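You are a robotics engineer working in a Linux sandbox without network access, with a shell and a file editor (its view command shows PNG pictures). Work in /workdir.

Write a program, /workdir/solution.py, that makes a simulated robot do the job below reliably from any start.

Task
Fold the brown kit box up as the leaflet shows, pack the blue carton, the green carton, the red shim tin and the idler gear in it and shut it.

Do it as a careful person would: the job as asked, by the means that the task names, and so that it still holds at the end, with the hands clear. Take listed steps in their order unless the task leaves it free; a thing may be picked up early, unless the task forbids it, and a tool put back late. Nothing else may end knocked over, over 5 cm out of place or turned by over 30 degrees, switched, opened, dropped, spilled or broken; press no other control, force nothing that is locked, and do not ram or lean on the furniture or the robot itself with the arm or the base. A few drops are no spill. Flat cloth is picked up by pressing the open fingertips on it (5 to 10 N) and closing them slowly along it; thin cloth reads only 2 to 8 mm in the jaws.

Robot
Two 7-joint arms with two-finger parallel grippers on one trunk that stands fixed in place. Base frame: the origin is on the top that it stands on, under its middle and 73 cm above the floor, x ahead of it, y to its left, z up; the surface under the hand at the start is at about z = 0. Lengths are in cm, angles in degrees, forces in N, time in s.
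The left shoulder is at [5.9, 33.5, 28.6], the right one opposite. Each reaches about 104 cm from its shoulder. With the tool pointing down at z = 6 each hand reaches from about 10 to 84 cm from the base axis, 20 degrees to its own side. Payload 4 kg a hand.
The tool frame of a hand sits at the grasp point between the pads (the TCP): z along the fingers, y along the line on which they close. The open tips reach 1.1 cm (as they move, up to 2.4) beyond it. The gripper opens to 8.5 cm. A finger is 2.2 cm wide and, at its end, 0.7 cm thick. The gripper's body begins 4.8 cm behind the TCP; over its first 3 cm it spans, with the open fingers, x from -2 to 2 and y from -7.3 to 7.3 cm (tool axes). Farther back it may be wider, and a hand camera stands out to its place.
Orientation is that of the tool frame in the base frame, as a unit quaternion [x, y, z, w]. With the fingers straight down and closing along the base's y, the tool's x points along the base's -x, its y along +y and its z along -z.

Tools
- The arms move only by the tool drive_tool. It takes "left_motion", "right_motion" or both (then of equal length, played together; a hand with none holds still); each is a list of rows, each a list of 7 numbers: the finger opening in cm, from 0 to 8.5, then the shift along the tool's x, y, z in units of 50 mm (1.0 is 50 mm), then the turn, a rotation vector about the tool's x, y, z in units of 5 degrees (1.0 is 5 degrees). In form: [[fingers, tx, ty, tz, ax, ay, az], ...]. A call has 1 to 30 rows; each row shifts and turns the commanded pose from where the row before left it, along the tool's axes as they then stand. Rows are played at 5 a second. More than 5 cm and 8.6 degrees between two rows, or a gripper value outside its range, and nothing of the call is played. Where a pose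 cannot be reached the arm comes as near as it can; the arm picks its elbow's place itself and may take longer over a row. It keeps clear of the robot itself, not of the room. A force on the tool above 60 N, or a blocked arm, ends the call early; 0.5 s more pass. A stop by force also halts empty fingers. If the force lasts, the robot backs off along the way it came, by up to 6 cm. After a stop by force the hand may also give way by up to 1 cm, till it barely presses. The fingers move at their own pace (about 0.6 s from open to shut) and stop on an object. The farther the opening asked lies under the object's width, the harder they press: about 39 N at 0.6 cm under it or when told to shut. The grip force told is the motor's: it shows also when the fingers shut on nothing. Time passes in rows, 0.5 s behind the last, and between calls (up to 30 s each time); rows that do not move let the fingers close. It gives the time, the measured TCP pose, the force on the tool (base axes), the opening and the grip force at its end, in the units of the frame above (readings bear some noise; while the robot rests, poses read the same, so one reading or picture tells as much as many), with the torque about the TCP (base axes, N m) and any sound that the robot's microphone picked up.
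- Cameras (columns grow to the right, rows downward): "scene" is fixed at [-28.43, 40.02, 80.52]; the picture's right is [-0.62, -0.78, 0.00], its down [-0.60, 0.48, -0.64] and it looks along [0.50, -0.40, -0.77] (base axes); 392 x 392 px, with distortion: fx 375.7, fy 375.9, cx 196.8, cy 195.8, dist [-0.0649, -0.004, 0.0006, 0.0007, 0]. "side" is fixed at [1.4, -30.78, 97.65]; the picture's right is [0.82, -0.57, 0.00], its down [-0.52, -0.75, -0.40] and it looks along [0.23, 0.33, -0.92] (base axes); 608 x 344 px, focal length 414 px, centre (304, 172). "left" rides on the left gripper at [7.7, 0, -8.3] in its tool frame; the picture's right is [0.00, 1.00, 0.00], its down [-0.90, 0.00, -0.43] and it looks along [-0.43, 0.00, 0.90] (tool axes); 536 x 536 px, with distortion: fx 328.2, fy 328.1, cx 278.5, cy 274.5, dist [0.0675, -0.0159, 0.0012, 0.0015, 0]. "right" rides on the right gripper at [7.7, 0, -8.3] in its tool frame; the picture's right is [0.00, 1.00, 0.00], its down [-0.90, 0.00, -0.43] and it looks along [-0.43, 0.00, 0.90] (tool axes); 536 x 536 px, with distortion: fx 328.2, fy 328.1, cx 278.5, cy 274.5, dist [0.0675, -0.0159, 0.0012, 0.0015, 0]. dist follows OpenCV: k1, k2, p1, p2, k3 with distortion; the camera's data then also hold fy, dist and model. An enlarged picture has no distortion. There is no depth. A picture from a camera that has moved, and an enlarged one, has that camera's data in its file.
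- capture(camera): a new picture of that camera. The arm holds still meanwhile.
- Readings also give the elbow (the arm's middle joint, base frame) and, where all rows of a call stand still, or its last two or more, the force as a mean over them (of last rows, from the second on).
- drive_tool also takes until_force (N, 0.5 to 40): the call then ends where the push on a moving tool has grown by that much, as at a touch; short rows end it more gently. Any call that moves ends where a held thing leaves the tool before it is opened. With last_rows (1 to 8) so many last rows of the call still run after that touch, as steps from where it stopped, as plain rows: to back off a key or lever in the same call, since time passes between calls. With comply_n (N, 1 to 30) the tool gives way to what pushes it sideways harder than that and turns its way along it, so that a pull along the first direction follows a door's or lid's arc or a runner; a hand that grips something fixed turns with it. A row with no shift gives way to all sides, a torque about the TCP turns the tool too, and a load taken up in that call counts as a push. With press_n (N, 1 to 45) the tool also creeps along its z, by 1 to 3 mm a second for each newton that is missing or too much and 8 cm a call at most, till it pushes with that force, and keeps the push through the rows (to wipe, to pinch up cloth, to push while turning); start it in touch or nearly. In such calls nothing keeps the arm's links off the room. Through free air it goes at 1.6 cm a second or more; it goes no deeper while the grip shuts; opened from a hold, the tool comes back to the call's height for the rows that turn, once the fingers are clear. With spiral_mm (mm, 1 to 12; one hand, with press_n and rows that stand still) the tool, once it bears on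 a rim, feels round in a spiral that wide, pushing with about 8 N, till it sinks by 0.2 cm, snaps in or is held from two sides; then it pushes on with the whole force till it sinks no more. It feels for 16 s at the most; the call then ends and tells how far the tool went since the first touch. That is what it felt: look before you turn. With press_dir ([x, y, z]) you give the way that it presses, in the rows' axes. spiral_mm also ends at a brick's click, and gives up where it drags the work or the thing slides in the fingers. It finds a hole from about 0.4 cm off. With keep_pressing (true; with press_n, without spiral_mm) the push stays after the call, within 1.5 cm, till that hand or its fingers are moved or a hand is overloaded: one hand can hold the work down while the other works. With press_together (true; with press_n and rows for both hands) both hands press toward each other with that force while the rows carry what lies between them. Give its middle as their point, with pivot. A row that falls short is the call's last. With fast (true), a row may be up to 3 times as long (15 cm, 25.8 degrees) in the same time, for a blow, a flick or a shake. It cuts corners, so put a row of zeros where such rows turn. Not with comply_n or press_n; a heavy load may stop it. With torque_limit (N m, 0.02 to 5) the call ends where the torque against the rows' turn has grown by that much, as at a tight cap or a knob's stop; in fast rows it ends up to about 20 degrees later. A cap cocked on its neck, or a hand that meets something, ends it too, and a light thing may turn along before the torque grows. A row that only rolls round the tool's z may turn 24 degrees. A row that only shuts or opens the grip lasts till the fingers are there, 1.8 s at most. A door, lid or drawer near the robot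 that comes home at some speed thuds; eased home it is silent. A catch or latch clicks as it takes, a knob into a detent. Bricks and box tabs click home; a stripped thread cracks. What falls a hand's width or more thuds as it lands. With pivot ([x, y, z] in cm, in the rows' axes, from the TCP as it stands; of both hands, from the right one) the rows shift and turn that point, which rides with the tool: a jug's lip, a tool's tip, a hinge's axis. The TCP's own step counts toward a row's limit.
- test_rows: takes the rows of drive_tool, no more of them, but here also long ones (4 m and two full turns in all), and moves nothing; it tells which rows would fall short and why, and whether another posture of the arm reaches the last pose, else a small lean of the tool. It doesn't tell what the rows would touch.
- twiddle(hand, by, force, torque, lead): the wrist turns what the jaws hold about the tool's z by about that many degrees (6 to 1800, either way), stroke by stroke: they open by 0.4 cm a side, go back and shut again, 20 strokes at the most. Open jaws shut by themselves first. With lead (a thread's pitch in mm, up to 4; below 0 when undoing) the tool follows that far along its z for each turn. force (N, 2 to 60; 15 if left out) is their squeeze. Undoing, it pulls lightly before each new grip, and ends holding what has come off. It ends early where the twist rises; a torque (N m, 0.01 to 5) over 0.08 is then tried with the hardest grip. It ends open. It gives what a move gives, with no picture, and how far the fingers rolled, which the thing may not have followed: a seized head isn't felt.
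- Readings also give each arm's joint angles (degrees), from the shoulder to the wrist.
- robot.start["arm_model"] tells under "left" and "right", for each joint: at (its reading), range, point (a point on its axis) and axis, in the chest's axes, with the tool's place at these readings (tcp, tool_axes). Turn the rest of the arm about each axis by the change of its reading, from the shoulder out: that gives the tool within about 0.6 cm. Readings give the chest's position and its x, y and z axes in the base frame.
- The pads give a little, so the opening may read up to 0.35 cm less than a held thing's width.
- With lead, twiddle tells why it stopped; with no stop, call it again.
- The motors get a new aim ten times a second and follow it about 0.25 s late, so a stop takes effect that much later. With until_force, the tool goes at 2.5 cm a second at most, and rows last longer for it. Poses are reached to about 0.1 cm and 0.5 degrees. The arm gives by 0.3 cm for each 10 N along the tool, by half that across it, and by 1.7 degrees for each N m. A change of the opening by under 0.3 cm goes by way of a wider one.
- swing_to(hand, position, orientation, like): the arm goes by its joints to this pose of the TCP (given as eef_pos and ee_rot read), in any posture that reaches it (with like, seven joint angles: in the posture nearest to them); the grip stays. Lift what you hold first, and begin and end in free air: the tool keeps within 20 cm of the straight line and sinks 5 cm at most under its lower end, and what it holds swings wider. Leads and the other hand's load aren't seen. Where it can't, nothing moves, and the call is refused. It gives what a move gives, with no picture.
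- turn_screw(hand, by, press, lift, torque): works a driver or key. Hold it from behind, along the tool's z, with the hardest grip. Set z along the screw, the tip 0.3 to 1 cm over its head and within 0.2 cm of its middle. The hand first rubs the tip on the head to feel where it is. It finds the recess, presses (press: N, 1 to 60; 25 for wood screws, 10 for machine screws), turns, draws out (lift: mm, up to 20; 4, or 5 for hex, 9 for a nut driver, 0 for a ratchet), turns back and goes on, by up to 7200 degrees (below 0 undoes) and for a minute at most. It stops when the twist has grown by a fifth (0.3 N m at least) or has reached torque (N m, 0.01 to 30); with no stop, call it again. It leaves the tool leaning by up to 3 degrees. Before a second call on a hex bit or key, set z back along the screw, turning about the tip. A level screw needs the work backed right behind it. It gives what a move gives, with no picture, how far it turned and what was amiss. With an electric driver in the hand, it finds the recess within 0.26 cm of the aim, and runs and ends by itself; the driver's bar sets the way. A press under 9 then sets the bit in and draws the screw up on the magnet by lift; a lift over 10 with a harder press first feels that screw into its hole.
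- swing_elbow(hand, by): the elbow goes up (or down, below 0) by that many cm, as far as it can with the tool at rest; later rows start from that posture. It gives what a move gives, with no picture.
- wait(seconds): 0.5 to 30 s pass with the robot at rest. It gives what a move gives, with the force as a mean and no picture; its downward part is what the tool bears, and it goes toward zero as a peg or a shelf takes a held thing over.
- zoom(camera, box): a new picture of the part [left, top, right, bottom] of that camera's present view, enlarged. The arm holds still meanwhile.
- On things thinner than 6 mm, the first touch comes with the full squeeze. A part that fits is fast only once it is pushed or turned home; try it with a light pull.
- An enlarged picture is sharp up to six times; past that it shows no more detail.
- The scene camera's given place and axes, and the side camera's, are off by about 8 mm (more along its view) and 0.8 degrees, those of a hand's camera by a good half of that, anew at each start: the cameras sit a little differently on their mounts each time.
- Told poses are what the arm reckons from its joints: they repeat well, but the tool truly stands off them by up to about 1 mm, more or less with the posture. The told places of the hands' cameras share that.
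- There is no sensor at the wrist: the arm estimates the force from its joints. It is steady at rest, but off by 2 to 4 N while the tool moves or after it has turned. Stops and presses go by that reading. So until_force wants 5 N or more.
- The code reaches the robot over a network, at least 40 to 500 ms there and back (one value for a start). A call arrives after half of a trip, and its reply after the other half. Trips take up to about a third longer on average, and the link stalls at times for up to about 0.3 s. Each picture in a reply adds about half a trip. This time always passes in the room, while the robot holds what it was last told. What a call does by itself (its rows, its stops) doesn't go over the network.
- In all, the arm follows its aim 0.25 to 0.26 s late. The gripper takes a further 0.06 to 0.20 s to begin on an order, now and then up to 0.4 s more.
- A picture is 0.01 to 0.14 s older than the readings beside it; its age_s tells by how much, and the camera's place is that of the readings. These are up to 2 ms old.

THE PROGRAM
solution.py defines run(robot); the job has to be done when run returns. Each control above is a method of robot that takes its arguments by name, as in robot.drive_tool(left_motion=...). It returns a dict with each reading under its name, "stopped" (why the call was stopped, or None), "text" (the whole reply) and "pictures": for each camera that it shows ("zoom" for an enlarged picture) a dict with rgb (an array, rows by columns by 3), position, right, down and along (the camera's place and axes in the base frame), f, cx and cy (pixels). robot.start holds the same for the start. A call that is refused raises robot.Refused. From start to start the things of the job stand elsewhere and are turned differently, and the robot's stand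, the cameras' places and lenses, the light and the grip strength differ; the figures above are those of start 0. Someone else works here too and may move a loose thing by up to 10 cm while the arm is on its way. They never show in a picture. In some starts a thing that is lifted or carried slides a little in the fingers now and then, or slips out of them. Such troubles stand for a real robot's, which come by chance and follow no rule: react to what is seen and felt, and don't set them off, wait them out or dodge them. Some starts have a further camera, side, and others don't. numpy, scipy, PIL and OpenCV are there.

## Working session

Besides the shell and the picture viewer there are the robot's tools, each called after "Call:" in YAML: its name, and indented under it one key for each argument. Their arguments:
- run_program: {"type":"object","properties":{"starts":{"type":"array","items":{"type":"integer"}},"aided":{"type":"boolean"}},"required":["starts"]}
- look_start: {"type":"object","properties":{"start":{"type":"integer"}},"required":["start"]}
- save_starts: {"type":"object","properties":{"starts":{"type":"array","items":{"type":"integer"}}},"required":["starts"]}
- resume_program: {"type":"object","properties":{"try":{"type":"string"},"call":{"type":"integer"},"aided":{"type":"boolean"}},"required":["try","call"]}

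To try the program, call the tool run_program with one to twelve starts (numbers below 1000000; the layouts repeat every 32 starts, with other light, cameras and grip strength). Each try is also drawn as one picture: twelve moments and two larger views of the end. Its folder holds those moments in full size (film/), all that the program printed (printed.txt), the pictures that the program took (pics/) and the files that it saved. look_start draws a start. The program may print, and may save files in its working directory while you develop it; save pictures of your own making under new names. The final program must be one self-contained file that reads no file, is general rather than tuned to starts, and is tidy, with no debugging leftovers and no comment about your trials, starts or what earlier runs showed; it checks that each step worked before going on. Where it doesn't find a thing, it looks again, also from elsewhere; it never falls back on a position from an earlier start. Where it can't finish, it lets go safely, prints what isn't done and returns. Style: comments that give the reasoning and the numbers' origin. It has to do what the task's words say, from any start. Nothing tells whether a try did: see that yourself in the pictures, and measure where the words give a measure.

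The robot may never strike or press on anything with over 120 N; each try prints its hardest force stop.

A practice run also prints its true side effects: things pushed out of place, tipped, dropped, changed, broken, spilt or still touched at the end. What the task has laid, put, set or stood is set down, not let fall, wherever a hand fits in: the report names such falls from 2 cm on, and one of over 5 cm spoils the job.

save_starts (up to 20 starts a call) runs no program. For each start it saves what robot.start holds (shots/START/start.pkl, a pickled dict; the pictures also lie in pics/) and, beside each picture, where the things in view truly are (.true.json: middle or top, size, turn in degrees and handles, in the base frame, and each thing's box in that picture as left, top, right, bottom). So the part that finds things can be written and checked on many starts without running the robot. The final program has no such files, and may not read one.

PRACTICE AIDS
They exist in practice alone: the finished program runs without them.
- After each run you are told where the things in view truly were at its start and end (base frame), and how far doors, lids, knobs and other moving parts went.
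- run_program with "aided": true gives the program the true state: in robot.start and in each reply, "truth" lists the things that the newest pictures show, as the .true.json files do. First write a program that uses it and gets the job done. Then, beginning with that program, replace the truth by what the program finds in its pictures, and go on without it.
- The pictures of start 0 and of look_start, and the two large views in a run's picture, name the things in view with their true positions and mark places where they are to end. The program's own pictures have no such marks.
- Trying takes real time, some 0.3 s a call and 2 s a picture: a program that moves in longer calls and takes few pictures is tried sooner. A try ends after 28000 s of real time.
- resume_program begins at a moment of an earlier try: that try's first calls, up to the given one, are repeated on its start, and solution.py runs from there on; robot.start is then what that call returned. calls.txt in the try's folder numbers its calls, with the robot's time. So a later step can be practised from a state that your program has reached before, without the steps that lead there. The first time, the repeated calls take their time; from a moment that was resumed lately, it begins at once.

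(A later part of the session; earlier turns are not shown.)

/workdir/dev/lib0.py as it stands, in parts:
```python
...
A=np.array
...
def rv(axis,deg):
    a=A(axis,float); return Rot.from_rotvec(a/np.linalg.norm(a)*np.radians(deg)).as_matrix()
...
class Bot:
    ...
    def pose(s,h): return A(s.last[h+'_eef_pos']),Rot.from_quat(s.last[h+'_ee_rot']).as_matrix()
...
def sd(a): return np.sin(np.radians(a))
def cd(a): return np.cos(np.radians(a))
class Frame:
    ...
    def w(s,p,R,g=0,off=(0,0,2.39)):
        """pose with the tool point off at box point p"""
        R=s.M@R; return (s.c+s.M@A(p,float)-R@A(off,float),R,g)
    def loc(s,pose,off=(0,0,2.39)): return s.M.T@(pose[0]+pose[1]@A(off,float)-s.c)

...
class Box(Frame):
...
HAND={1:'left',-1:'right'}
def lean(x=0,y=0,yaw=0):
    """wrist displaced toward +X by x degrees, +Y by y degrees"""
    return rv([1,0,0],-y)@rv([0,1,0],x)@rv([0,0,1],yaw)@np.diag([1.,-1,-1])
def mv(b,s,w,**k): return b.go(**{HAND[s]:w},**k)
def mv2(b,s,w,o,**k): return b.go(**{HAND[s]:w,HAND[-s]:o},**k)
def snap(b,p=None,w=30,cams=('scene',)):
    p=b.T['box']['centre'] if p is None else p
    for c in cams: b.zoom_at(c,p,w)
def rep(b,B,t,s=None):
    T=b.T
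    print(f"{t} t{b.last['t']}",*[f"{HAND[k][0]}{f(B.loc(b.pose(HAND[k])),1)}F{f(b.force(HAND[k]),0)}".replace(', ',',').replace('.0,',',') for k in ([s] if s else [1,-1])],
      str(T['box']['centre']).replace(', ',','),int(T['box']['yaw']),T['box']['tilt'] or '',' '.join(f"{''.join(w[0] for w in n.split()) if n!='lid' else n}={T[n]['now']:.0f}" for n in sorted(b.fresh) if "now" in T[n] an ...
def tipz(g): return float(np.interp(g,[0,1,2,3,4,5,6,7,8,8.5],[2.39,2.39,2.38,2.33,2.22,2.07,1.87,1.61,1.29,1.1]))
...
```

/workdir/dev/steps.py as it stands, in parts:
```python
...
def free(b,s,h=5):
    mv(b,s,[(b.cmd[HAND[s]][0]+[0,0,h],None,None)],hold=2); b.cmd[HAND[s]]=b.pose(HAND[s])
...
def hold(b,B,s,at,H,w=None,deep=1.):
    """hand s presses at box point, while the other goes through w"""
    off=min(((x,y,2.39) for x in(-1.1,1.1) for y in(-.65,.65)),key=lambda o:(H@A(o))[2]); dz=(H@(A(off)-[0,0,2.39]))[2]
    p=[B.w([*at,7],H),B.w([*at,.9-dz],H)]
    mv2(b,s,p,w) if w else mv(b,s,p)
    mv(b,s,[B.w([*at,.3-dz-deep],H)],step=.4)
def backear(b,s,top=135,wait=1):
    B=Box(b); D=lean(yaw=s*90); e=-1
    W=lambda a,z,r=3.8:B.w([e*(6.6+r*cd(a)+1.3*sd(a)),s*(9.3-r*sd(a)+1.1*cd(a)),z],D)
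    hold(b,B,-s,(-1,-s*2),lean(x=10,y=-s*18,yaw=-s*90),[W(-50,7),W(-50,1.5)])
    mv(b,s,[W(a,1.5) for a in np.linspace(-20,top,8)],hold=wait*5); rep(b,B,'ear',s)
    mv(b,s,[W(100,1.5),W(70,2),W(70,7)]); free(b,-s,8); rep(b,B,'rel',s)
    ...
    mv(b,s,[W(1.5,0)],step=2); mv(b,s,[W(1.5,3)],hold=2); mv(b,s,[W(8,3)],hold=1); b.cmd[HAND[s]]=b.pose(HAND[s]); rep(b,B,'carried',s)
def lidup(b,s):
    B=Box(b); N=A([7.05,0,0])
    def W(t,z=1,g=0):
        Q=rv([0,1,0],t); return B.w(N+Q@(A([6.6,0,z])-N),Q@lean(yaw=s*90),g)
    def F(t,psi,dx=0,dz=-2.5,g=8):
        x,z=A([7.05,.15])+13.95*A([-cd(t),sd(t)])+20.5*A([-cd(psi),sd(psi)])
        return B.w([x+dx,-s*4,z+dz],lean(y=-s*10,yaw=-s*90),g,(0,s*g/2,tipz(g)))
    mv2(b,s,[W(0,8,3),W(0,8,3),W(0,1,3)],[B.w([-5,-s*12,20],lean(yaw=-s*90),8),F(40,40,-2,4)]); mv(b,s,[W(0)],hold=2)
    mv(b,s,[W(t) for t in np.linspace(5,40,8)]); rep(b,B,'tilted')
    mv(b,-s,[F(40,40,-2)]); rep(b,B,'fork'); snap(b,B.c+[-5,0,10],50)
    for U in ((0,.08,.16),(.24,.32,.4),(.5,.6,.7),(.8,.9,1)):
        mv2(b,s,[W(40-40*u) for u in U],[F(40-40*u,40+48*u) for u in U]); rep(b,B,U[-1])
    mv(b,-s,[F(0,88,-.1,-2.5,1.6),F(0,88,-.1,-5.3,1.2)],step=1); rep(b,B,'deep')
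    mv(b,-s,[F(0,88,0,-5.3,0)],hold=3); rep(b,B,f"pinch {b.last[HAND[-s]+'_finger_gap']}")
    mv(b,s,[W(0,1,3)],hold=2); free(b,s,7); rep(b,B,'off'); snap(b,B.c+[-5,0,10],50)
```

View /workdir/v/a.png

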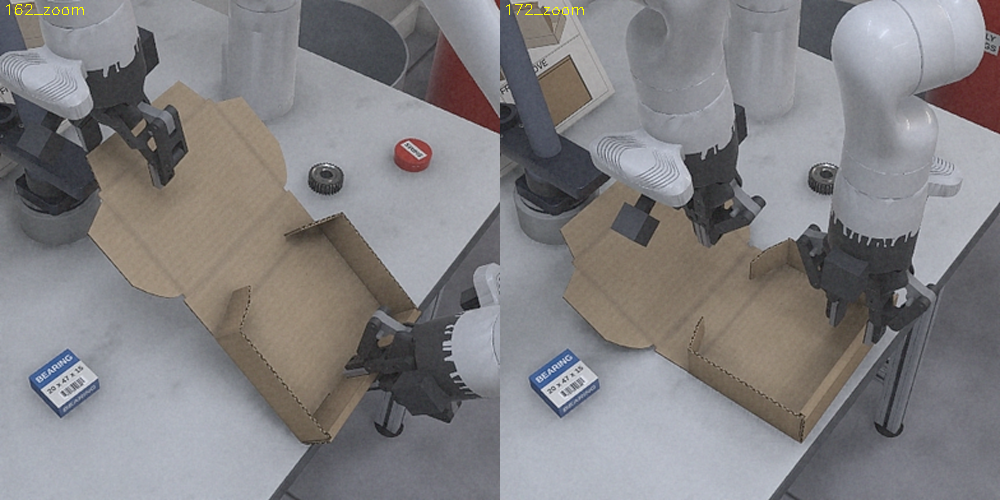

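```bash
cd /workdir; python3 - <<'E'
s=open('dev/steps.py').read()
s=s[:s.index('def lidup')]
s+='''def lidup(b,s):
    B=Box(b); N=A([7.05,0,0])
    def W(t,z=1,g=0):
        Q=rv([0,1,0],t); return B.w(N+Q@(A([6.6,0,z])-N),Q@lean(yaw=s*90),g)
    def F(t,psi,dx=0,dz=-2.5,g=8,bw=0):
        x,z=A([7.05,.15])+13.95*A([-cd(t),sd(t)])+4.3*A([-cd(t+bw),sd(t+bw)])+16.2*A([-cd(psi),sd(psi)])
        return B.w([x+dx,0,z+dz],lean(y=-s*18,yaw=-s*90),g,(0,s*g/2,tipz(g)))
    mv2(b,s,[W(0,8,3),W(0,8,3),W(0,1,3)],[B.w([-5,-s*12,20],lean(yaw=-s*90),8),F(40,40,-2,4)]); mv(b,s,[W(0)],hold=2)
    mv(b,s,[W(t) for t in np.linspace(5,40,8)]); rep(b,B,'tilted')
    mv(b,-s,[F(40,40,-2)]); rep(b,B,'fork')
    for U in ((0,.08,.16),(.24,.32,.4),(.5,.6,.7),(.8,.9,1)):
        mv2(b,s,[W(40-40*u) for u in U],[F(40-40*u,40+50*u) for u in U]); rep(b,B,U[-1])
    mv(b,-s,[F(0,90,-.1,-2.5,2),F(0,90,-.4,-5.5,2)],step=1); rep(b,B,'deep')
    mv(b,-s,[F(0,90,0,-5.5,0)],hold=3); rep(b,B,f"pinch {b.last[HAND[-s]+'_finger_gap']}")
    mv(b,s,[W(0,1,3)],hold=2); free(b,s,7); rep(b,B,'off')
    hold(b,B,s,(-3.5,s*1),lean(x=30,y=s*15,yaw=s*90))
    for L in ((10,20),(35,50),(65,80),(92,)):
        mv(b,-s,[F(0,90,0,-5.5,0,a) for a in L]); rep(b,B,L[-1])
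    snap(b,B.c+[-5,0,10],50)
    mv(b,-s,[F(0,90,0,-5.5,0,a) for a in (75,60)]); free(b,s,7); rep(b,B,'rest')
def wing(b,s,top=180,wait=2):
    """hand s folds its wing while the other holds the lid"""
    B=Box(b); x0=B.loc(b.pose(HAND[-s]))[0]; z=.15+4.3*sd(60)+8.6
    def W(a,r,dz=0):
        R=lean(x=max(0,a-90)/9,y=s*(12+max(a,0)/10))
        return B.w([x0+r*sd(a)-.15*cd(a),s*(8.7+r*cd(a)+.15*sd(a)),z+dz],R,0,(1.1 if a<=90 else -1.1,s*.9,2.39))
    mv(b,s,[B.w([0,s*16,z+6],lean(y=s*12)),W(-25,2.8,6),W(-25,2.8)])
    for L in (((0,2.6),(15,2.6)),((30,2.7),(60,3.3),(90,4.2)),((110,2.2),(135,2.5)),((160,2.8),),((top,2.8),)):
        mv(b,s,[W(*k) for k in L],hold=5*wait*(L[-1][0]==top)); rep(b,B,L[-1])
    snap(b,B.c+[-5,0,10],40)
    mv(b,s,[W(140,3.5),W(120,5),W(110,6,5)]); rep(b,B,'rel')
'''
open('dev/steps.py','w').write(s)
E
cat > dev/e9.py <<'E'
def main(b):
    lidup(b,1); wing(b,1)
E
cat dev/lib0.py dev/steps.py dev/e9.py > solution.py
```

```text
(no output)
```

Call:
resume_program:
  try: "026_start31"
  call: 119
  aided: true

```text
start 31: the program ran to its end; ended at 239 s after 30 calls; force stops 0; side effects: kit box lid is still touched; kit box flap is still touched; kit box right dust is still touched; picture: runs/029_start31/film.png
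truly, at the start (base frame, cm): brown kit box middle [25.8, 4.0, 0.2], turned 92.0 degrees; blue carton middle [17.8, -17.1, 1.0], turned 82.0 degrees; brown kit box inside top [25.6, 4.0, 0.3], turned 92.0 degrees; green carton middle [8.0, -22.8, 0.9], turned -4.0 degrees; red shim tin middle [28.8, 34.9, 0.9], turned 161.0 degrees; idler gear middle [22.3, 24.4, 0.9], turned -35.0 degrees; brown kit box left front ear middle [35.5, -6.9, 0.2], turned to -0.0 degrees (shut 90.0, open 0.0); brown kit box wall top middle [37.3, 4.5, 0.2], turned to -0.0 degrees (shut 90.0, open 0.0); brown kit box front wall middle [34.9, 4.4, 0.2], turned to -0.0 degrees (shut 90.0, open 0.0); brown kit box inner wall middle [39.8, 4.6, 0.2], turned to -0.0 degrees (shut 90.0, open 0.0); brown kit box left side middle [26.2, -7.3, 0.2], turned to 0.0 degrees (shut 90.0, open 0.0); brown kit box right front ear middle [34.6, 15.7, 0.2], turned to -0.0 degrees (shut 90.0, open 0.0); brown kit box left back ear middle [17.2, -7.6, 0.2], turned to 0.0 degrees (shut 90.0, open 0.0); brown kit box back wall middle [16.7, 3.7, 0.2], turned to -0.0 degrees (shut 90.0, open 0.0); brown kit box right side middle [25.4, 15.4, 0.2], turned to 0.0 degrees (shut 90.0, open 0.0); brown kit box right back ear middle [16.4, 15.0, 0.2], turned to 0.0 degrees (shut 90.0, open 0.0)
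truly, at the end (base frame, cm): brown kit box middle [39.0, -4.6, 3.5], turned 51.0 degrees; blue carton middle [17.8, -17.1, 1.0], turned 82.0 degrees; brown kit box inside top [38.8, -4.5, 3.7], turned 51.0 degrees; green carton middle [8.0, -22.8, 0.9], turned -4.0 degrees; red shim tin middle [28.8, 34.9, 0.9], turned 161.0 degrees; idler gear middle [22.3, 24.4, 0.9], turned -35.0 degrees; brown kit box lid flap middle [24.4, 0.5, 16.8], turned to 27.3 degrees (shut 90.0, open 0.0); brown kit box right lid wing middle [33.5, 9.0, 13.7], turned to 11.2 degrees (shut 90.0, open 0.0); brown kit box lid middle [27.4, 1.8, 9.5], turned to 69.0 degrees (shut 90.0, open 0.0); brown kit box left lid wing middle [21.2, -5.7, 6.0], turned to 0.0 degrees (shut 90.0, open 0.0); brown kit box right back ear middle [36.7, 4.6, 8.1], turned to 67.4 degrees (shut 90.0, open 0.0); brown kit box back wall middle [31.9, 1.1, 3.7], turned to 4.5 degrees (shut 90.0, open 0.0); brown kit box left back ear middle [28.6, -5.5, 3.0], turned to 68.8 degrees (shut 90.0, open 0.0); brown kit box right side middle [43.9, 1.5, 8.9], turned to 88.3 degrees (shut 90.0, open 0.0); brown kit box left side middle [33.1, -11.8, 2.1], turned to 88.3 degrees (shut 90.0, open 0.0); brown kit box wall top middle [43.1, -10.0, 7.6], turned to 77.5 degrees (shut 90.0, open 0.0)
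truly, parts that move: brown kit box left front ear turns from 90 (shut) to 0 (open) degrees: -0 at the start, -0 to -0 on the way, -0 at the end; brown kit box wall top turns from 90 (shut) to 0 (open) degrees: -0 at the start, -0 to 81.7 on the way, 77.5 at the end; brown kit box front wall turns from 90 (shut) to 0 (open) degrees: -0 at the start, -0 to 90.1 on the way, 89.4 at the end; brown kit box inner wall turns from 90 (shut) to 0 (open) degrees: -0 at the start, -0 to 101.3 on the way, 101.3 at the end; brown kit box left side turns from 90 (shut) to 0 (open) degrees: 0 at the start, 0 to 90.6 on the way, 88.3 at the end; brown kit box right front ear turns from 90 (shut) to 0 (open) degrees: -0 at the start, -0 to -0 on the way, -0 at the end; brown kit box left back ear turns from 90 (shut) to 0 (open) degrees: 0 at the start, 0 to 72.1 on the way, 68.8 at the end; brown kit box back wall turns from 90 (shut) to 0 (open) degrees: -0 at the start, -1.3 to 15.9 on the way, 4.5 at the end
```

```bash
cd /workdir; ./lg; ./vw 2 500
```

```text
/workdir/runs/029_start31
22:50:16
tilted t204.7 l[7.4,0,1.1]F[-1,3,-1.0] r[-17.4,0.4,25.2]F[0,1,1.0] [34.7,1.5,4.6] 92 40 fw=90 iw=99 lbe=69 ls=91 rbe=68 rs=89 wt=82
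fork t205.7 l[7.4,-0,1.1]F[-2,2,-1.0] r[-17.3,0.4,18.8]F[1,1,2.0] [34.6,1.5,4.6] 92 40 
0.16 t206.8 l[7.3,0,1.1]F[1,2,-2.0] r[-15,0.4,18.7]F[-4,2,3.0] [34.2,1.5,4.0] 92 33 bw=6 lid=8
0.4 t208.0 l[7.1,-0,1.1]F[0,3,-3.0] r[-13.8,0.3,18.1]F[-4,-1,5.0] [33.6,1.4,3.0] 92 24 bw=11 ls=89 lid=22 lf=3
0.7 t209.3 l[6.9,-0.1,1.1]F[0,1,-1.0] r[-10.9,0.4,16.1]F[-1,1,3.0] [33.1,1.4,1.7] 92 13 lid=50
1 t210.5 l[6.6,-0,1.1]F[0,0,-5.0] r[-7.2,0.4,12.8]F[-1,0,1.0] [32.9,1.4,0.3] 92 1 lid=79
deep t212.7 l[6.7,0,1.1]F[0,4,-2.0] r[-10.7,0.1,10.9]F[0,-0,6.0] [33.0,1.4,0.2] 92  lid=88 lf=1
pinch 0.28 t214.1 l[6.6,-0,1.0]F[-0,2,-3.0] r[-11.2,0.1,10.8]F[-0,0,1.0] [32.9,1.4,0.2] 92  bw=5 lid=85
off t217.0 l[6.6,-0,8.1]F[-0,2,-2.0] r[-11.2,0.1,10.8]F[2,0,1.0] [33.0,1.4,0.2] 92  
20 t221.4 l[-3.4,0.8,0.9]F[-0,4,19.0] r[-11,-0.1,12.0]F[0,-1,-12.0] [33.0,1.3,0.4] 92 2 bw=13 lid=75
50 t222.5 l[-3.2,0.7,1.7]F[-0,3,40.0] r[-10,-0.2,14.0]F[-3,2,-19.0] [33.2,1.3,1.0] 92 7 lid=72 lf=-3
80 t223.4 l[-3.2,0.6,1.7]F[0,3,38.0] r[-8.2,-0.2,15.0]F[-8,-2,-19.0] [33.3,1.2,0.9] 93 7 bw=15 iw=101 lid=79 lf=-9 rbe=70 wt=78
92 t224.2 l[-3.1,0.6,1.5]F[1,2,33.0] r[-7.2,-0.2,15.2]F[-8,-0,-16.0] [33.3,1.3,0.7] 93 5 lbe=71 lid=84 lf=-13
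rest t226.8 l[-3.5,0.9,6.9]F[1,2,-2.0] r[-9.1,-0,15.0]F[-0,0,2.0] [35.6,1.4,0.7] 92 6 bw=7 lbe=69 lid=74 lf=3 rbe=68
(15, 2.6) t232.0 l[-12.3,12.1,12.3]F[-3,6,-3.0] r[-11.7,0,15.0]F[2,0,2.0] [36.1,1.1,0.7] 91 6 lid=73 rlw=4
(90, 4.2) t233.2 l[-8.9,10.1,12.1]F[-7,13,-4.0] r[-11.4,-0.5,15.0]F[6,-6,4.0] [37.6,-2.7,0.7] 78 7 lid=65 lf=15 rlw=18
(135, 2.5) t234.2 l[-9.2,8.2,11.9]F[-7,16,-6.0] r[-11.3,-0.6,15.0]F[6,-10,3.0] [37.2,-4.0,0.8] 72 7 rlw=8
(160, 2.8) t234.9 l[-9.8,7.1,11.9]F[-7,13,-3.0] r[-11.4,-0.5,15.0]F[6,-7,3.0] [36.8,-3.9,0.7] 72 6 lid=68 rlw=5
(180, 2.8) t237.7 l[-10.7,6.8,11.9]F[-4,12,-4.0] r[-11.5,-0.4,14.9]F[4,-7,1.0] [36.4,-3.1,0.7] 76 6 lid=70 lf=11
rel t239.3 l[-5.4,7.8,16.8]F[-8,9,-7.0] r[-11.3,-0.1,15.2]F[7,-6,5.0] [39.0,-4.6,3.5] 51 22 bw=4 lf=27 rlw=11
149 239.3 s drive_tool
```

View /workdir/v/a.png

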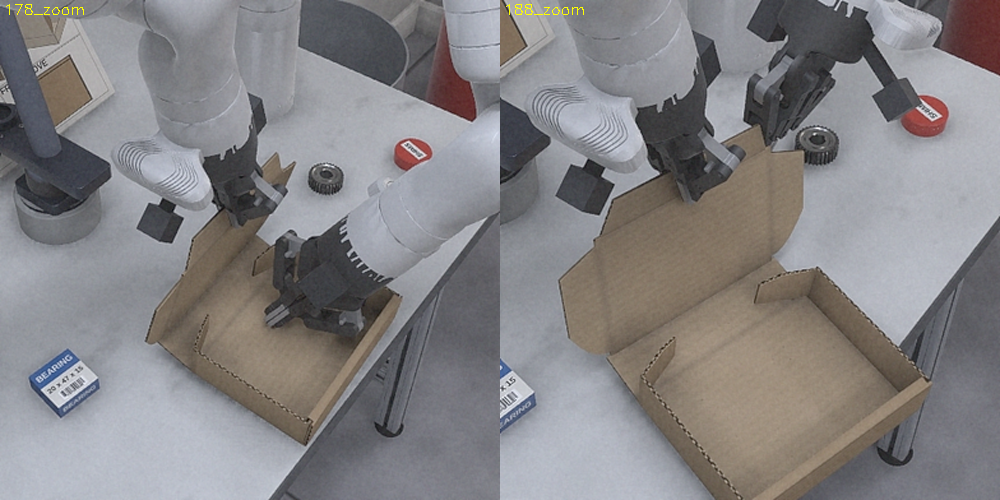

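View /workdir/v/blank.png

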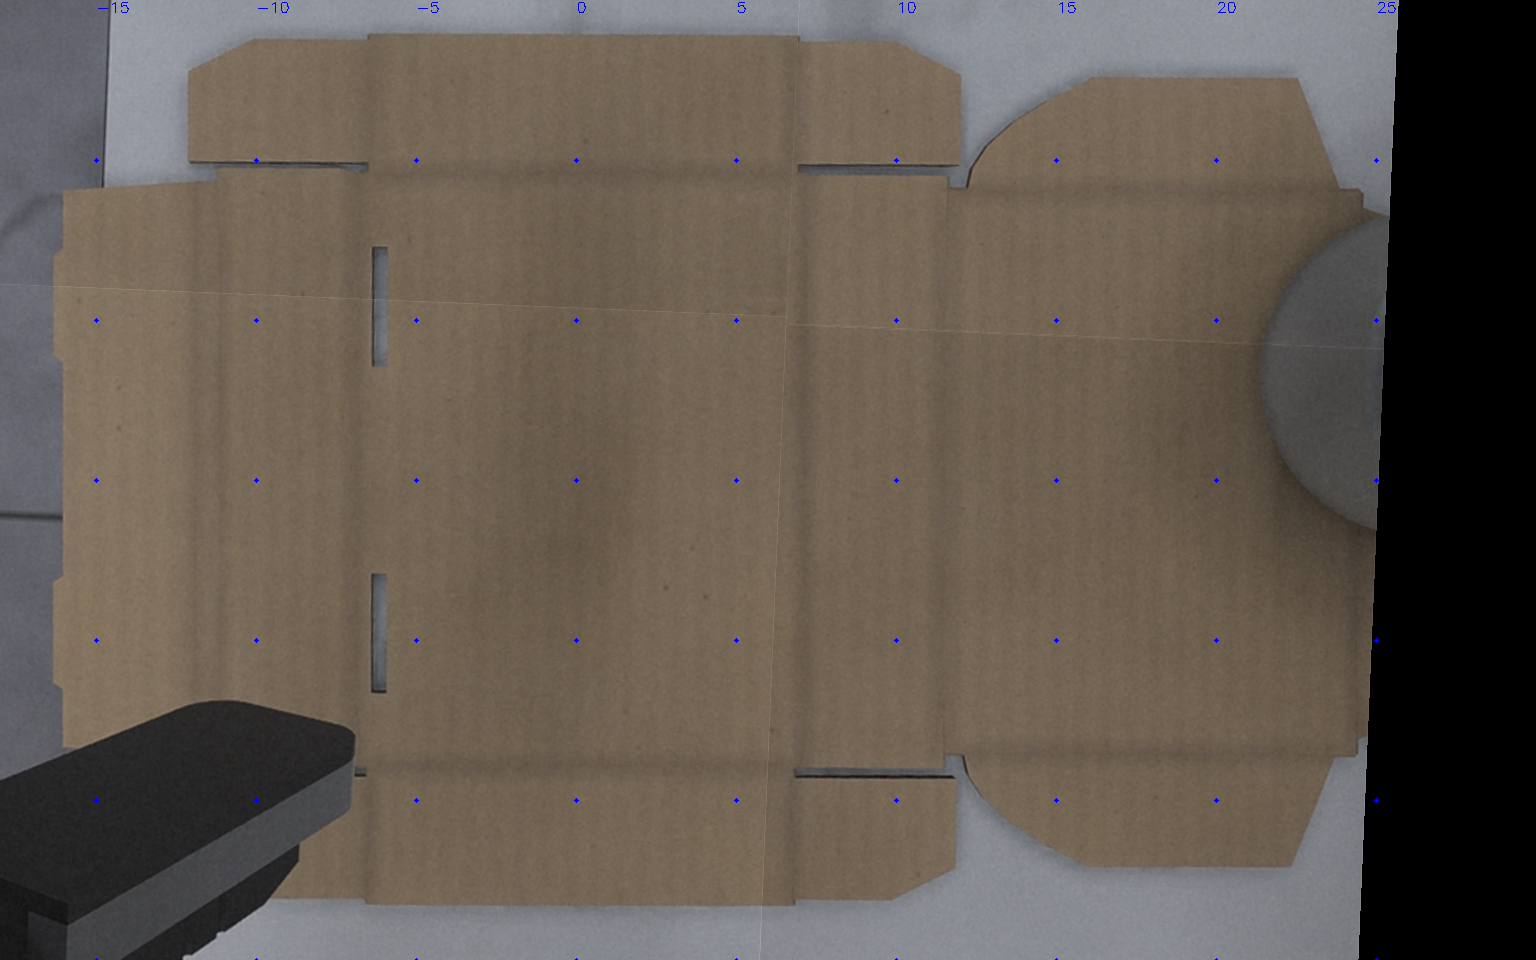

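```bash
cd /workdir
cat dev/cam.py; ls runs/00[3-9]*/pics | head -80
```

```text
import cv2,json,numpy as np
A=np.array
def load(p):
    c=json.load(open(p[:-4]+'.json')); c={k:(A(v) if isinstance(v,list) else v) for k,v in c.items()}
    c['rgb']=cv2.imread(p)[:,:,::-1].copy(); return c
def proj(c,P):
    d=np.asarray(P,float)-c['position']; z=d@c['along']; x=d@c['right']/z; y=d@c['down']/z
    if 'dist' in c:
        k1,k2,p1,p2,k3=c['dist']; r2=x*x+y*y; s=1+k1*r2+k2*r2**2+k3*r2**3
        x,y=x*s+2*p1*x*y+p2*(r2+2*x*x),y*s+p1*(r2+2*y*y)+2*p2*x*y
    return np.stack([c['cx']+c['f']*x,c['cy']+c.get('fy',c['f'])*y],-1)
runs/003_start1/pics:
000_left.json
000_left.png
000_right.json
000_right.png
000_scene.json
000_scene.png
000_side.json
000_side.png

runs/004_start3/pics:
000_left.json
000_left.png
000_right.json
000_right.png
000_scene.json
000_scene.png
000_side.json
000_side.png
001_zoom.json
001_zoom.png
002_zoom.json
002_zoom.png
003_zoom.json
003_zoom.png
004_zoom.json
004_zoom.png
005_zoom.json
005_zoom.png
006_zoom.json
006_zoom.png
007_zoom.json
007_zoom.png

runs/005_start1/pics:
000_left.json
000_left.png
000_right.json
000_right.png
000_scene.json
000_scene.png
000_side.json
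000_side.png
010_zoom.json
010_zoom.png
012_side.json
012_side.png
015_side.json
015_side.png
016_right.json
016_right.png

runs/006_start31/pics:
000_left.json
000_left.png
000_right.json
000_right.png
000_scene.json
000_scene.png
000_side.json
000_side.png
002_left.json
002_left.png
003_zoom.json
003_zoom.png
004_zoom.json
004_zoom.png
005_zoom.json
005_zoom.png
006_zoom.json
006_zoom.png
011_zoom.json
011_zoom.png
014_zoom.json
014_zoom.png
017_zoom.json
017_zoom.png
019_zoom.json
019_zoom.png
```

```bash
cd /workdir; python3 - <<'E'
s=open('dev/steps.py').read()
s=s[:s.index('def lidup')]
s+='''def lidup(b,s):
    B=Box(b); N=A([7.05,0,0])
    def W(t,z=1,g=0):
        Q=rv([0,1,0],t); return B.w(N+Q@(A([6.6,0,z])-N),Q@lean(yaw=s*90),g)
    def F(t,psi,dx=0,dz=-2.5,g=8):
        x,z=A([7.05,.15])+13.95*A([-cd(t),sd(t)])+20.5*A([-cd(psi),sd(psi)])
        return B.w([x+dx,-s*3,z+dz],lean(y=-s*15,yaw=-s*90),g,(0,s*g/2,tipz(g)))
    mv2(b,s,[W(0,8,3),W(0,8,3),W(0,1,3)],[B.w([-5,-s*12,20],lean(yaw=-s*90),8),F(40,40,-2,4)]); mv(b,s,[W(0)],hold=2)
    mv(b,s,[W(t) for t in np.linspace(5,40,8)]); rep(b,B,'tilted')
    mv(b,-s,[F(40,40,-2)])
    for U in ((0,.08,.16),(.24,.32,.4),(.5,.6,.7),(.8,.9,1)):
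        mv2(b,s,[W(40-40*u) for u in U],[F(40-40*u,40+50*u) for u in U]); rep(b,B,U[-1])
    mv(b,-s,[F(0,90,-.1,-2.5,2),F(0,90,-.4,-5.5,2)],step=1)
    mv(b,-s,[F(0,90,-.4,-5.5,0)],hold=3); rep(b,B,f"pinch {b.last[HAND[-s]+'_finger_gap']}")
    mv(b,s,[W(0,1,3)],hold=2); free(b,s,7); rep(b,B,'off')
    return B
def wing(b,B,s,x0=-7.3,z=12.5):
    """hand s folds its wing while the other holds the lid"""
    C=A([x0,s*8.7,z]); R=lean(y=s*14,yaw=s*90)
    def T(a,g,r=2.2,dz=0):
        Q=rv([0,0,1],-s*a); return B.w(C+Q@[0,s*r,dz],Q@R,g)
    mv(b,s,[T(0,3,6.5),T(0,3)]); mv(b,s,[T(0,0)],hold=2); rep(b,B,f"pinch {b.last[HAND[s]+'_finger_gap']}")
    for L in ((8,16,24),(32,40,48,56),(64,72,80,88,96,104,112)):
        mv(b,s,[T(a,0) for a in L]); rep(b,B,L[-1])
    mv(b,s,[T(104,1.2),T(80,1.2,2.4),T(56,1.2,2.4),T(50,1.2,6.5),T(0,2,6.5)]); rep(b,B,'rel')
    def S(x,y,back=.5): g=max(x+back,0); return B.w(C+[x,s*y,0],R,g,(-1.1,s*g/2,tipz(g)))
    mv(b,s,[S(2.2,5),S(2.2,2),S(2.2,0)],step=1); rep(b,B,'push90')
    mv(b,s,[S(2.1,-1),S(1.8,-2),S(1.3,-2.5),S(.9,-2.7)],step=1); rep(b,B,'push160')
    mv(b,s,[S(0,-2.8,0)],hold=5); rep(b,B,f"squeeze {b.last[HAND[s]+'_finger_gap']}"); snap(b,B.c+[-5,0,10],40)
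'''
open('dev/steps.py','w').write(s)
E
cat > dev/e9.py <<'E'
def main(b):
    backear(b,1,157); backear(b,-1,157)
    B=lidup(b,1)
    mv(b,1,[B.w([2,16,13],lean(y=14,yaw=90),3)])
    wing(b,B,1)
    mv(b,-1,[(None,None,3)],hold=2); mv(b,-1,[B.w([-7.3,-15,15],lean(y=-14,yaw=-90),3)]); rep(b,B,'swap')
    wing(b,B,-1)
    mv(b,1,[B.w([-6,7,12.5],lean(y=14,yaw=90),4),B.w([-6,15,14],lean(y=14,yaw=90),7)]); rep(b,B,'left off')
E
cat dev/lib0.py dev/steps.py dev/e9.py > solution.py
```

```text
(no output)
```

Call:
resume_program:
  try: "026_start31"
  call: 119
  aided: true

```text
start 31: the program ran to its end; ended at 274 s after 44 calls; force stops 0; side effects: kit box lid is still touched; kit box flap is still touched; kit box right dust is still touched; kit box left dust is still touched; picture: runs/030_start31/film.png
truly, at the start (base frame, cm): brown kit box middle [25.8, 4.0, 0.2], turned 92.0 degrees; blue carton middle [17.8, -17.1, 1.0], turned 82.0 degrees; brown kit box inside top [25.6, 4.0, 0.3], turned 92.0 degrees; green carton middle [8.0, -22.8, 0.9], turned -4.0 degrees; red shim tin middle [28.8, 34.9, 0.9], turned 161.0 degrees; idler gear middle [22.3, 24.4, 0.9], turned -35.0 degrees; brown kit box left front ear middle [35.5, -6.9, 0.2], turned to -0.0 degrees (shut 90.0, open 0.0); brown kit box wall top middle [37.3, 4.5, 0.2], turned to -0.0 degrees (shut 90.0, open 0.0); brown kit box front wall middle [34.9, 4.4, 0.2], turned to -0.0 degrees (shut 90.0, open 0.0); brown kit box inner wall middle [39.8, 4.6, 0.2], turned to -0.0 degrees (shut 90.0, open 0.0); brown kit box left side middle [26.2, -7.3, 0.2], turned to 0.0 degrees (shut 90.0, open 0.0); brown kit box right front ear middle [34.6, 15.7, 0.2], turned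 to -0.0 degrees (shut 90.0, open 0.0); brown kit box left back ear middle [17.2, -7.6, 0.2], turned to 0.0 degrees (shut 90.0, open 0.0); brown kit box back wall middle [16.7, 3.7, 0.2], turned to -0.0 degrees (shut 90.0, open 0.0); brown kit box right side middle [25.4, 15.4, 0.2], turned to 0.0 degrees (shut 90.0, open 0.0); brown kit box right back ear middle [16.4, 15.0, 0.2], turned to 0.0 degrees (shut 90.0, open 0.0)
truly, at the end (base frame, cm): brown kit box middle [32.8, 1.6, 0.2], turned 88.0 degrees; blue carton middle [17.8, -17.1, 1.0], turned 82.0 degrees; brown kit box inside top [32.6, 1.6, 0.3], turned 88.0 degrees; green carton middle [8.0, -22.8, 0.9], turned -4.0 degrees; red shim tin middle [28.8, 34.9, 0.9], turned 161.0 degrees; idler gear middle [22.3, 24.4, 0.9], turned -35.0 degrees; brown kit box right lid wing middle [25.4, 9.0, 11.1], turned to 172.0 degrees (shut 90.0, open 0.0); brown kit box left lid wing middle [26.2, -6.7, 11.1], turned to 94.0 degrees (shut 90.0, open 0.0); brown kit box lid middle [24.9, 1.9, 10.8], turned to 10.8 degrees (shut 90.0, open 0.0); brown kit box lid flap middle [24.8, 1.9, 18.9], turned to 0.5 degrees (shut 90.0, open 0.0); brown kit box right back ear middle [26.4, 8.6, 2.3], turned to 88.5 degrees (shut 90.0, open 0.0); brown kit box left back ear middle [25.9, -4.8, 2.3], turned to 88.9 degrees (shut 90.0, open 0.0); brown kit box left side middle [32.5, -7.5, 2.3], turned to 90.6 degrees (shut 90.0, open 0.0); brown kit box back wall middle [25.5, 1.9, 2.3], turned to 78.2 degrees (shut 90.0, open 0.0); brown kit box right side middle [33.2, 10.8, 2.3], turned to 88.7 degrees (shut 90.0, open 0.0); brown kit box wall top middle [39.4, 1.4, 4.5], turned to 81.1 degrees (shut 90.0, open 0.0)
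truly, parts that move: brown kit box left front ear turns from 90 (shut) to 0 (open) degrees: -0 at the start, -0 to -0 on the way, -0 at the end; brown kit box wall top turns from 90 (shut) to 0 (open) degrees: -0 at the start, -0 to 81.4 on the way, 81.1 at the end; brown kit box front wall turns from 90 (shut) to 0 (open) degrees: -0 at the start, -0 to 90.4 on the way, 89.4 at the end; brown kit box inner wall turns from 90 (shut) to 0 (open) degrees: -0 at the start, -0 to 99.3 on the way, 97.9 at the end; brown kit box left side turns from 90 (shut) to 0 (open) degrees: 0 at the start, 0 to 90.6 on the way, 90.6 at the end; brown kit box right front ear turns from 90 (shut) to 0 (open) degrees: -0 at the start, -0 to -0 on the way, -0 at the end; brown kit box left back ear turns from 90 (shut) to 0 (open) degrees: 0 at the start, 0 to 163.4 on the way, 88.9 at the end; brown kit box back wall turns from 90 (shut) to 0 (open) degrees: -0 at the start, -0 to 83.3 on the way, 78.2 at the end
```

```bash
cd /workdir; ./lg; ./vw 2 500
```

```text
/workdir/runs/030_start31
22:54:50
ear t205.8 l[-3.5,6.7,1.5]F[-1,2,-3.0] [32.9,1.4,0.2] 92  fw=89 iw=98 lbe=69 ls=91 rbe=161 rs=89 wt=81
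rel t208.6 l[-9.1,6,7.0]F[-2,2,-3.0] [32.9,1.4,0.2] 92  rbe=88
ear t215.0 r[-3.7,-6.8,1.5]F[0,1,2.0] [32.9,1.4,0.2] 92  lbe=163
rel t217.9 r[-9.2,-6.1,7.0]F[1,1,1.0] [32.9,1.4,0.2] 92  lbe=87
tilted t224.3 l[7.3,0.1,1.1]F[-1,2,-2.0] r[-17.3,-2.6,25.3]F[1,0,2.0] [34.7,1.6,4.7] 92 40 
0.16 t226.5 l[7.3,-0.1,1.1]F[1,2,-2.0] r[-14.3,-2.7,19.6]F[-2,-1,2.0] [34.2,1.5,4.0] 92 34 lid=7
0.4 t227.8 l[7.1,0,1.1]F[-2,4,-3.0] r[-12,-2.7,20.1]F[-2,1,2.0] [33.7,1.5,3.1] 92 25 lid=14 lf=2
0.7 t229.0 l[6.8,0.1,1.1]F[-0,3,-2.0] r[-7.9,-2.7,19.3]F[-3,-0,2.0] [33.1,1.5,1.8] 92 13 bw=51
1 t230.2 l[6.6,-0,1.0]F[0,2,-2.0] r[-2.9,-2.7,17.1]F[-1,-1,2.0] [32.9,1.4,0.3] 92 1 bw=81 lbe=89 lid=11
pinch 0.28 t233.7 l[6.6,-0,1.0]F[-1,2,-1.0] r[-7.3,-3,15.2]F[0,2,3.0] [32.9,1.4,0.2] 92  bw=83 lid=7 lf=0
off t236.7 l[6.6,0,8.0]F[-1,3,-2.0] r[-7.3,-3,15.2]F[0,1,3.0] [33.0,1.4,0.2] 92  
pinch 0.28 t241.0 l[-7.4,10.8,12.5]F[1,4,-1.0] r[-7.3,-3,15.2]F[-1,-1,2.0] [33.0,1.5,0.2] 92  
24 t242.3 l[-6.5,10.6,12.5]F[1,4,-4.0] r[-7.3,-3,15.2]F[-1,-0,2.0] [33.1,1.4,0.2] 92  bw=81 rlw=23
56 t243.7 l[-5.5,9.9,12.4]F[-2,6,-2.0] r[-7.3,-3.1,15.2]F[-0,-1,2.0] [33.2,1.3,0.2] 92  lid=8 rlw=55
112 t245.6 l[-5.3,7.9,12.4]F[-1,8,-3.0] r[-7.3,-3.1,15.2]F[-0,-2,2.0] [33.2,1.3,0.2] 92  rlw=111
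rel t249.9 l[-7.4,15,12.4]F[-0,4,-2.0] r[-7.3,-3,15.2]F[1,-0,3.0] [33.2,1.4,0.2] 92  rlw=55
push90 t251.9 l[-6.5,9.7,12.1]F[0,6,-3.0] r[-7.4,-3.1,15.2]F[0,-2,3.0] [33.1,1.3,0.2] 92  rlw=93
push160 t253.7 l[-7.1,7,12.2]F[2,6,-2.0] r[-7.4,-3.2,15.1]F[-2,-4,2.0] [33.0,1.3,0.2] 93  rlw=159
squeeze 0.66 t255.5 l[-7.3,6.9,12.2]F[2,5,-2.0] r[-7.5,-3.1,15.1]F[-2,-1,2.0] [33.0,1.3,0.2] 92  rlw=172
swap t258.5 l[-7.4,6.8,12.1]F[-1,4,-3.0] r[-7.4,-15,15.0]F[-0,2,2.0] [32.9,1.2,0.2] 91  
pinch 0.32 t261.1 l[-7.3,6.8,12.2]F[2,5,-3.0] r[-7.4,-10.9,12.5]F[-0,-1,2.0] [33.1,1.3,0.2] 92  
24 t262.3 l[-7.3,6.9,12.2]F[0,3,-1.0] r[-6.5,-10.7,12.5]F[-1,-0,3.0] [33.1,1.4,0.2] 93  llw=22
56 t263.6 l[-7.3,6.9,12.1]F[1,7,-3.0] r[-5.5,-9.9,12.5]F[-2,-4,4.0] [33.1,1.5,0.2] 93  llw=54
112 t265.6 l[-7.4,7,12.1]F[-0,8,-2.0] r[-5.4,-8,12.5]F[2,-5,2.0] [33.0,1.5,0.2] 93  llw=111
rel t269.9 l[-7.4,6.8,12.2]F[0,3,-2.0] r[-7.3,-15.1,12.5]F[1,2,2.0] [33.0,1.1,0.2] 91  llw=55
push90 t271.9 l[-7.4,7,12.1]F[-0,6,-3.0] r[-6.5,-9.9,12.2]F[1,-5,3.0] [32.8,0.9,0.2] 88  bw=79 llw=93
  STOP stopped in row 5 (right hand): the held thing left the tool; the commanded pose is now the measured one
HALT
halt t 273.5 l: [25.26, 9.41, 14.44] d[-0.08, 0.72, -0.11] F[0.1, 6.1, -1.0] g0.66 r: [26.34, -8.42, 14.51] d[-0.47, 0.73, 0.0] F[0.7, -3.3, 3.1] g1.85
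[48.2, 9.1, 8.4, 135.4, -23.5, 28.6, -112.5] [-14.8, 34.7, -78.5, 129.2, -136.4, -40.8, 0.7]
163 273.5 s drive_tool
```

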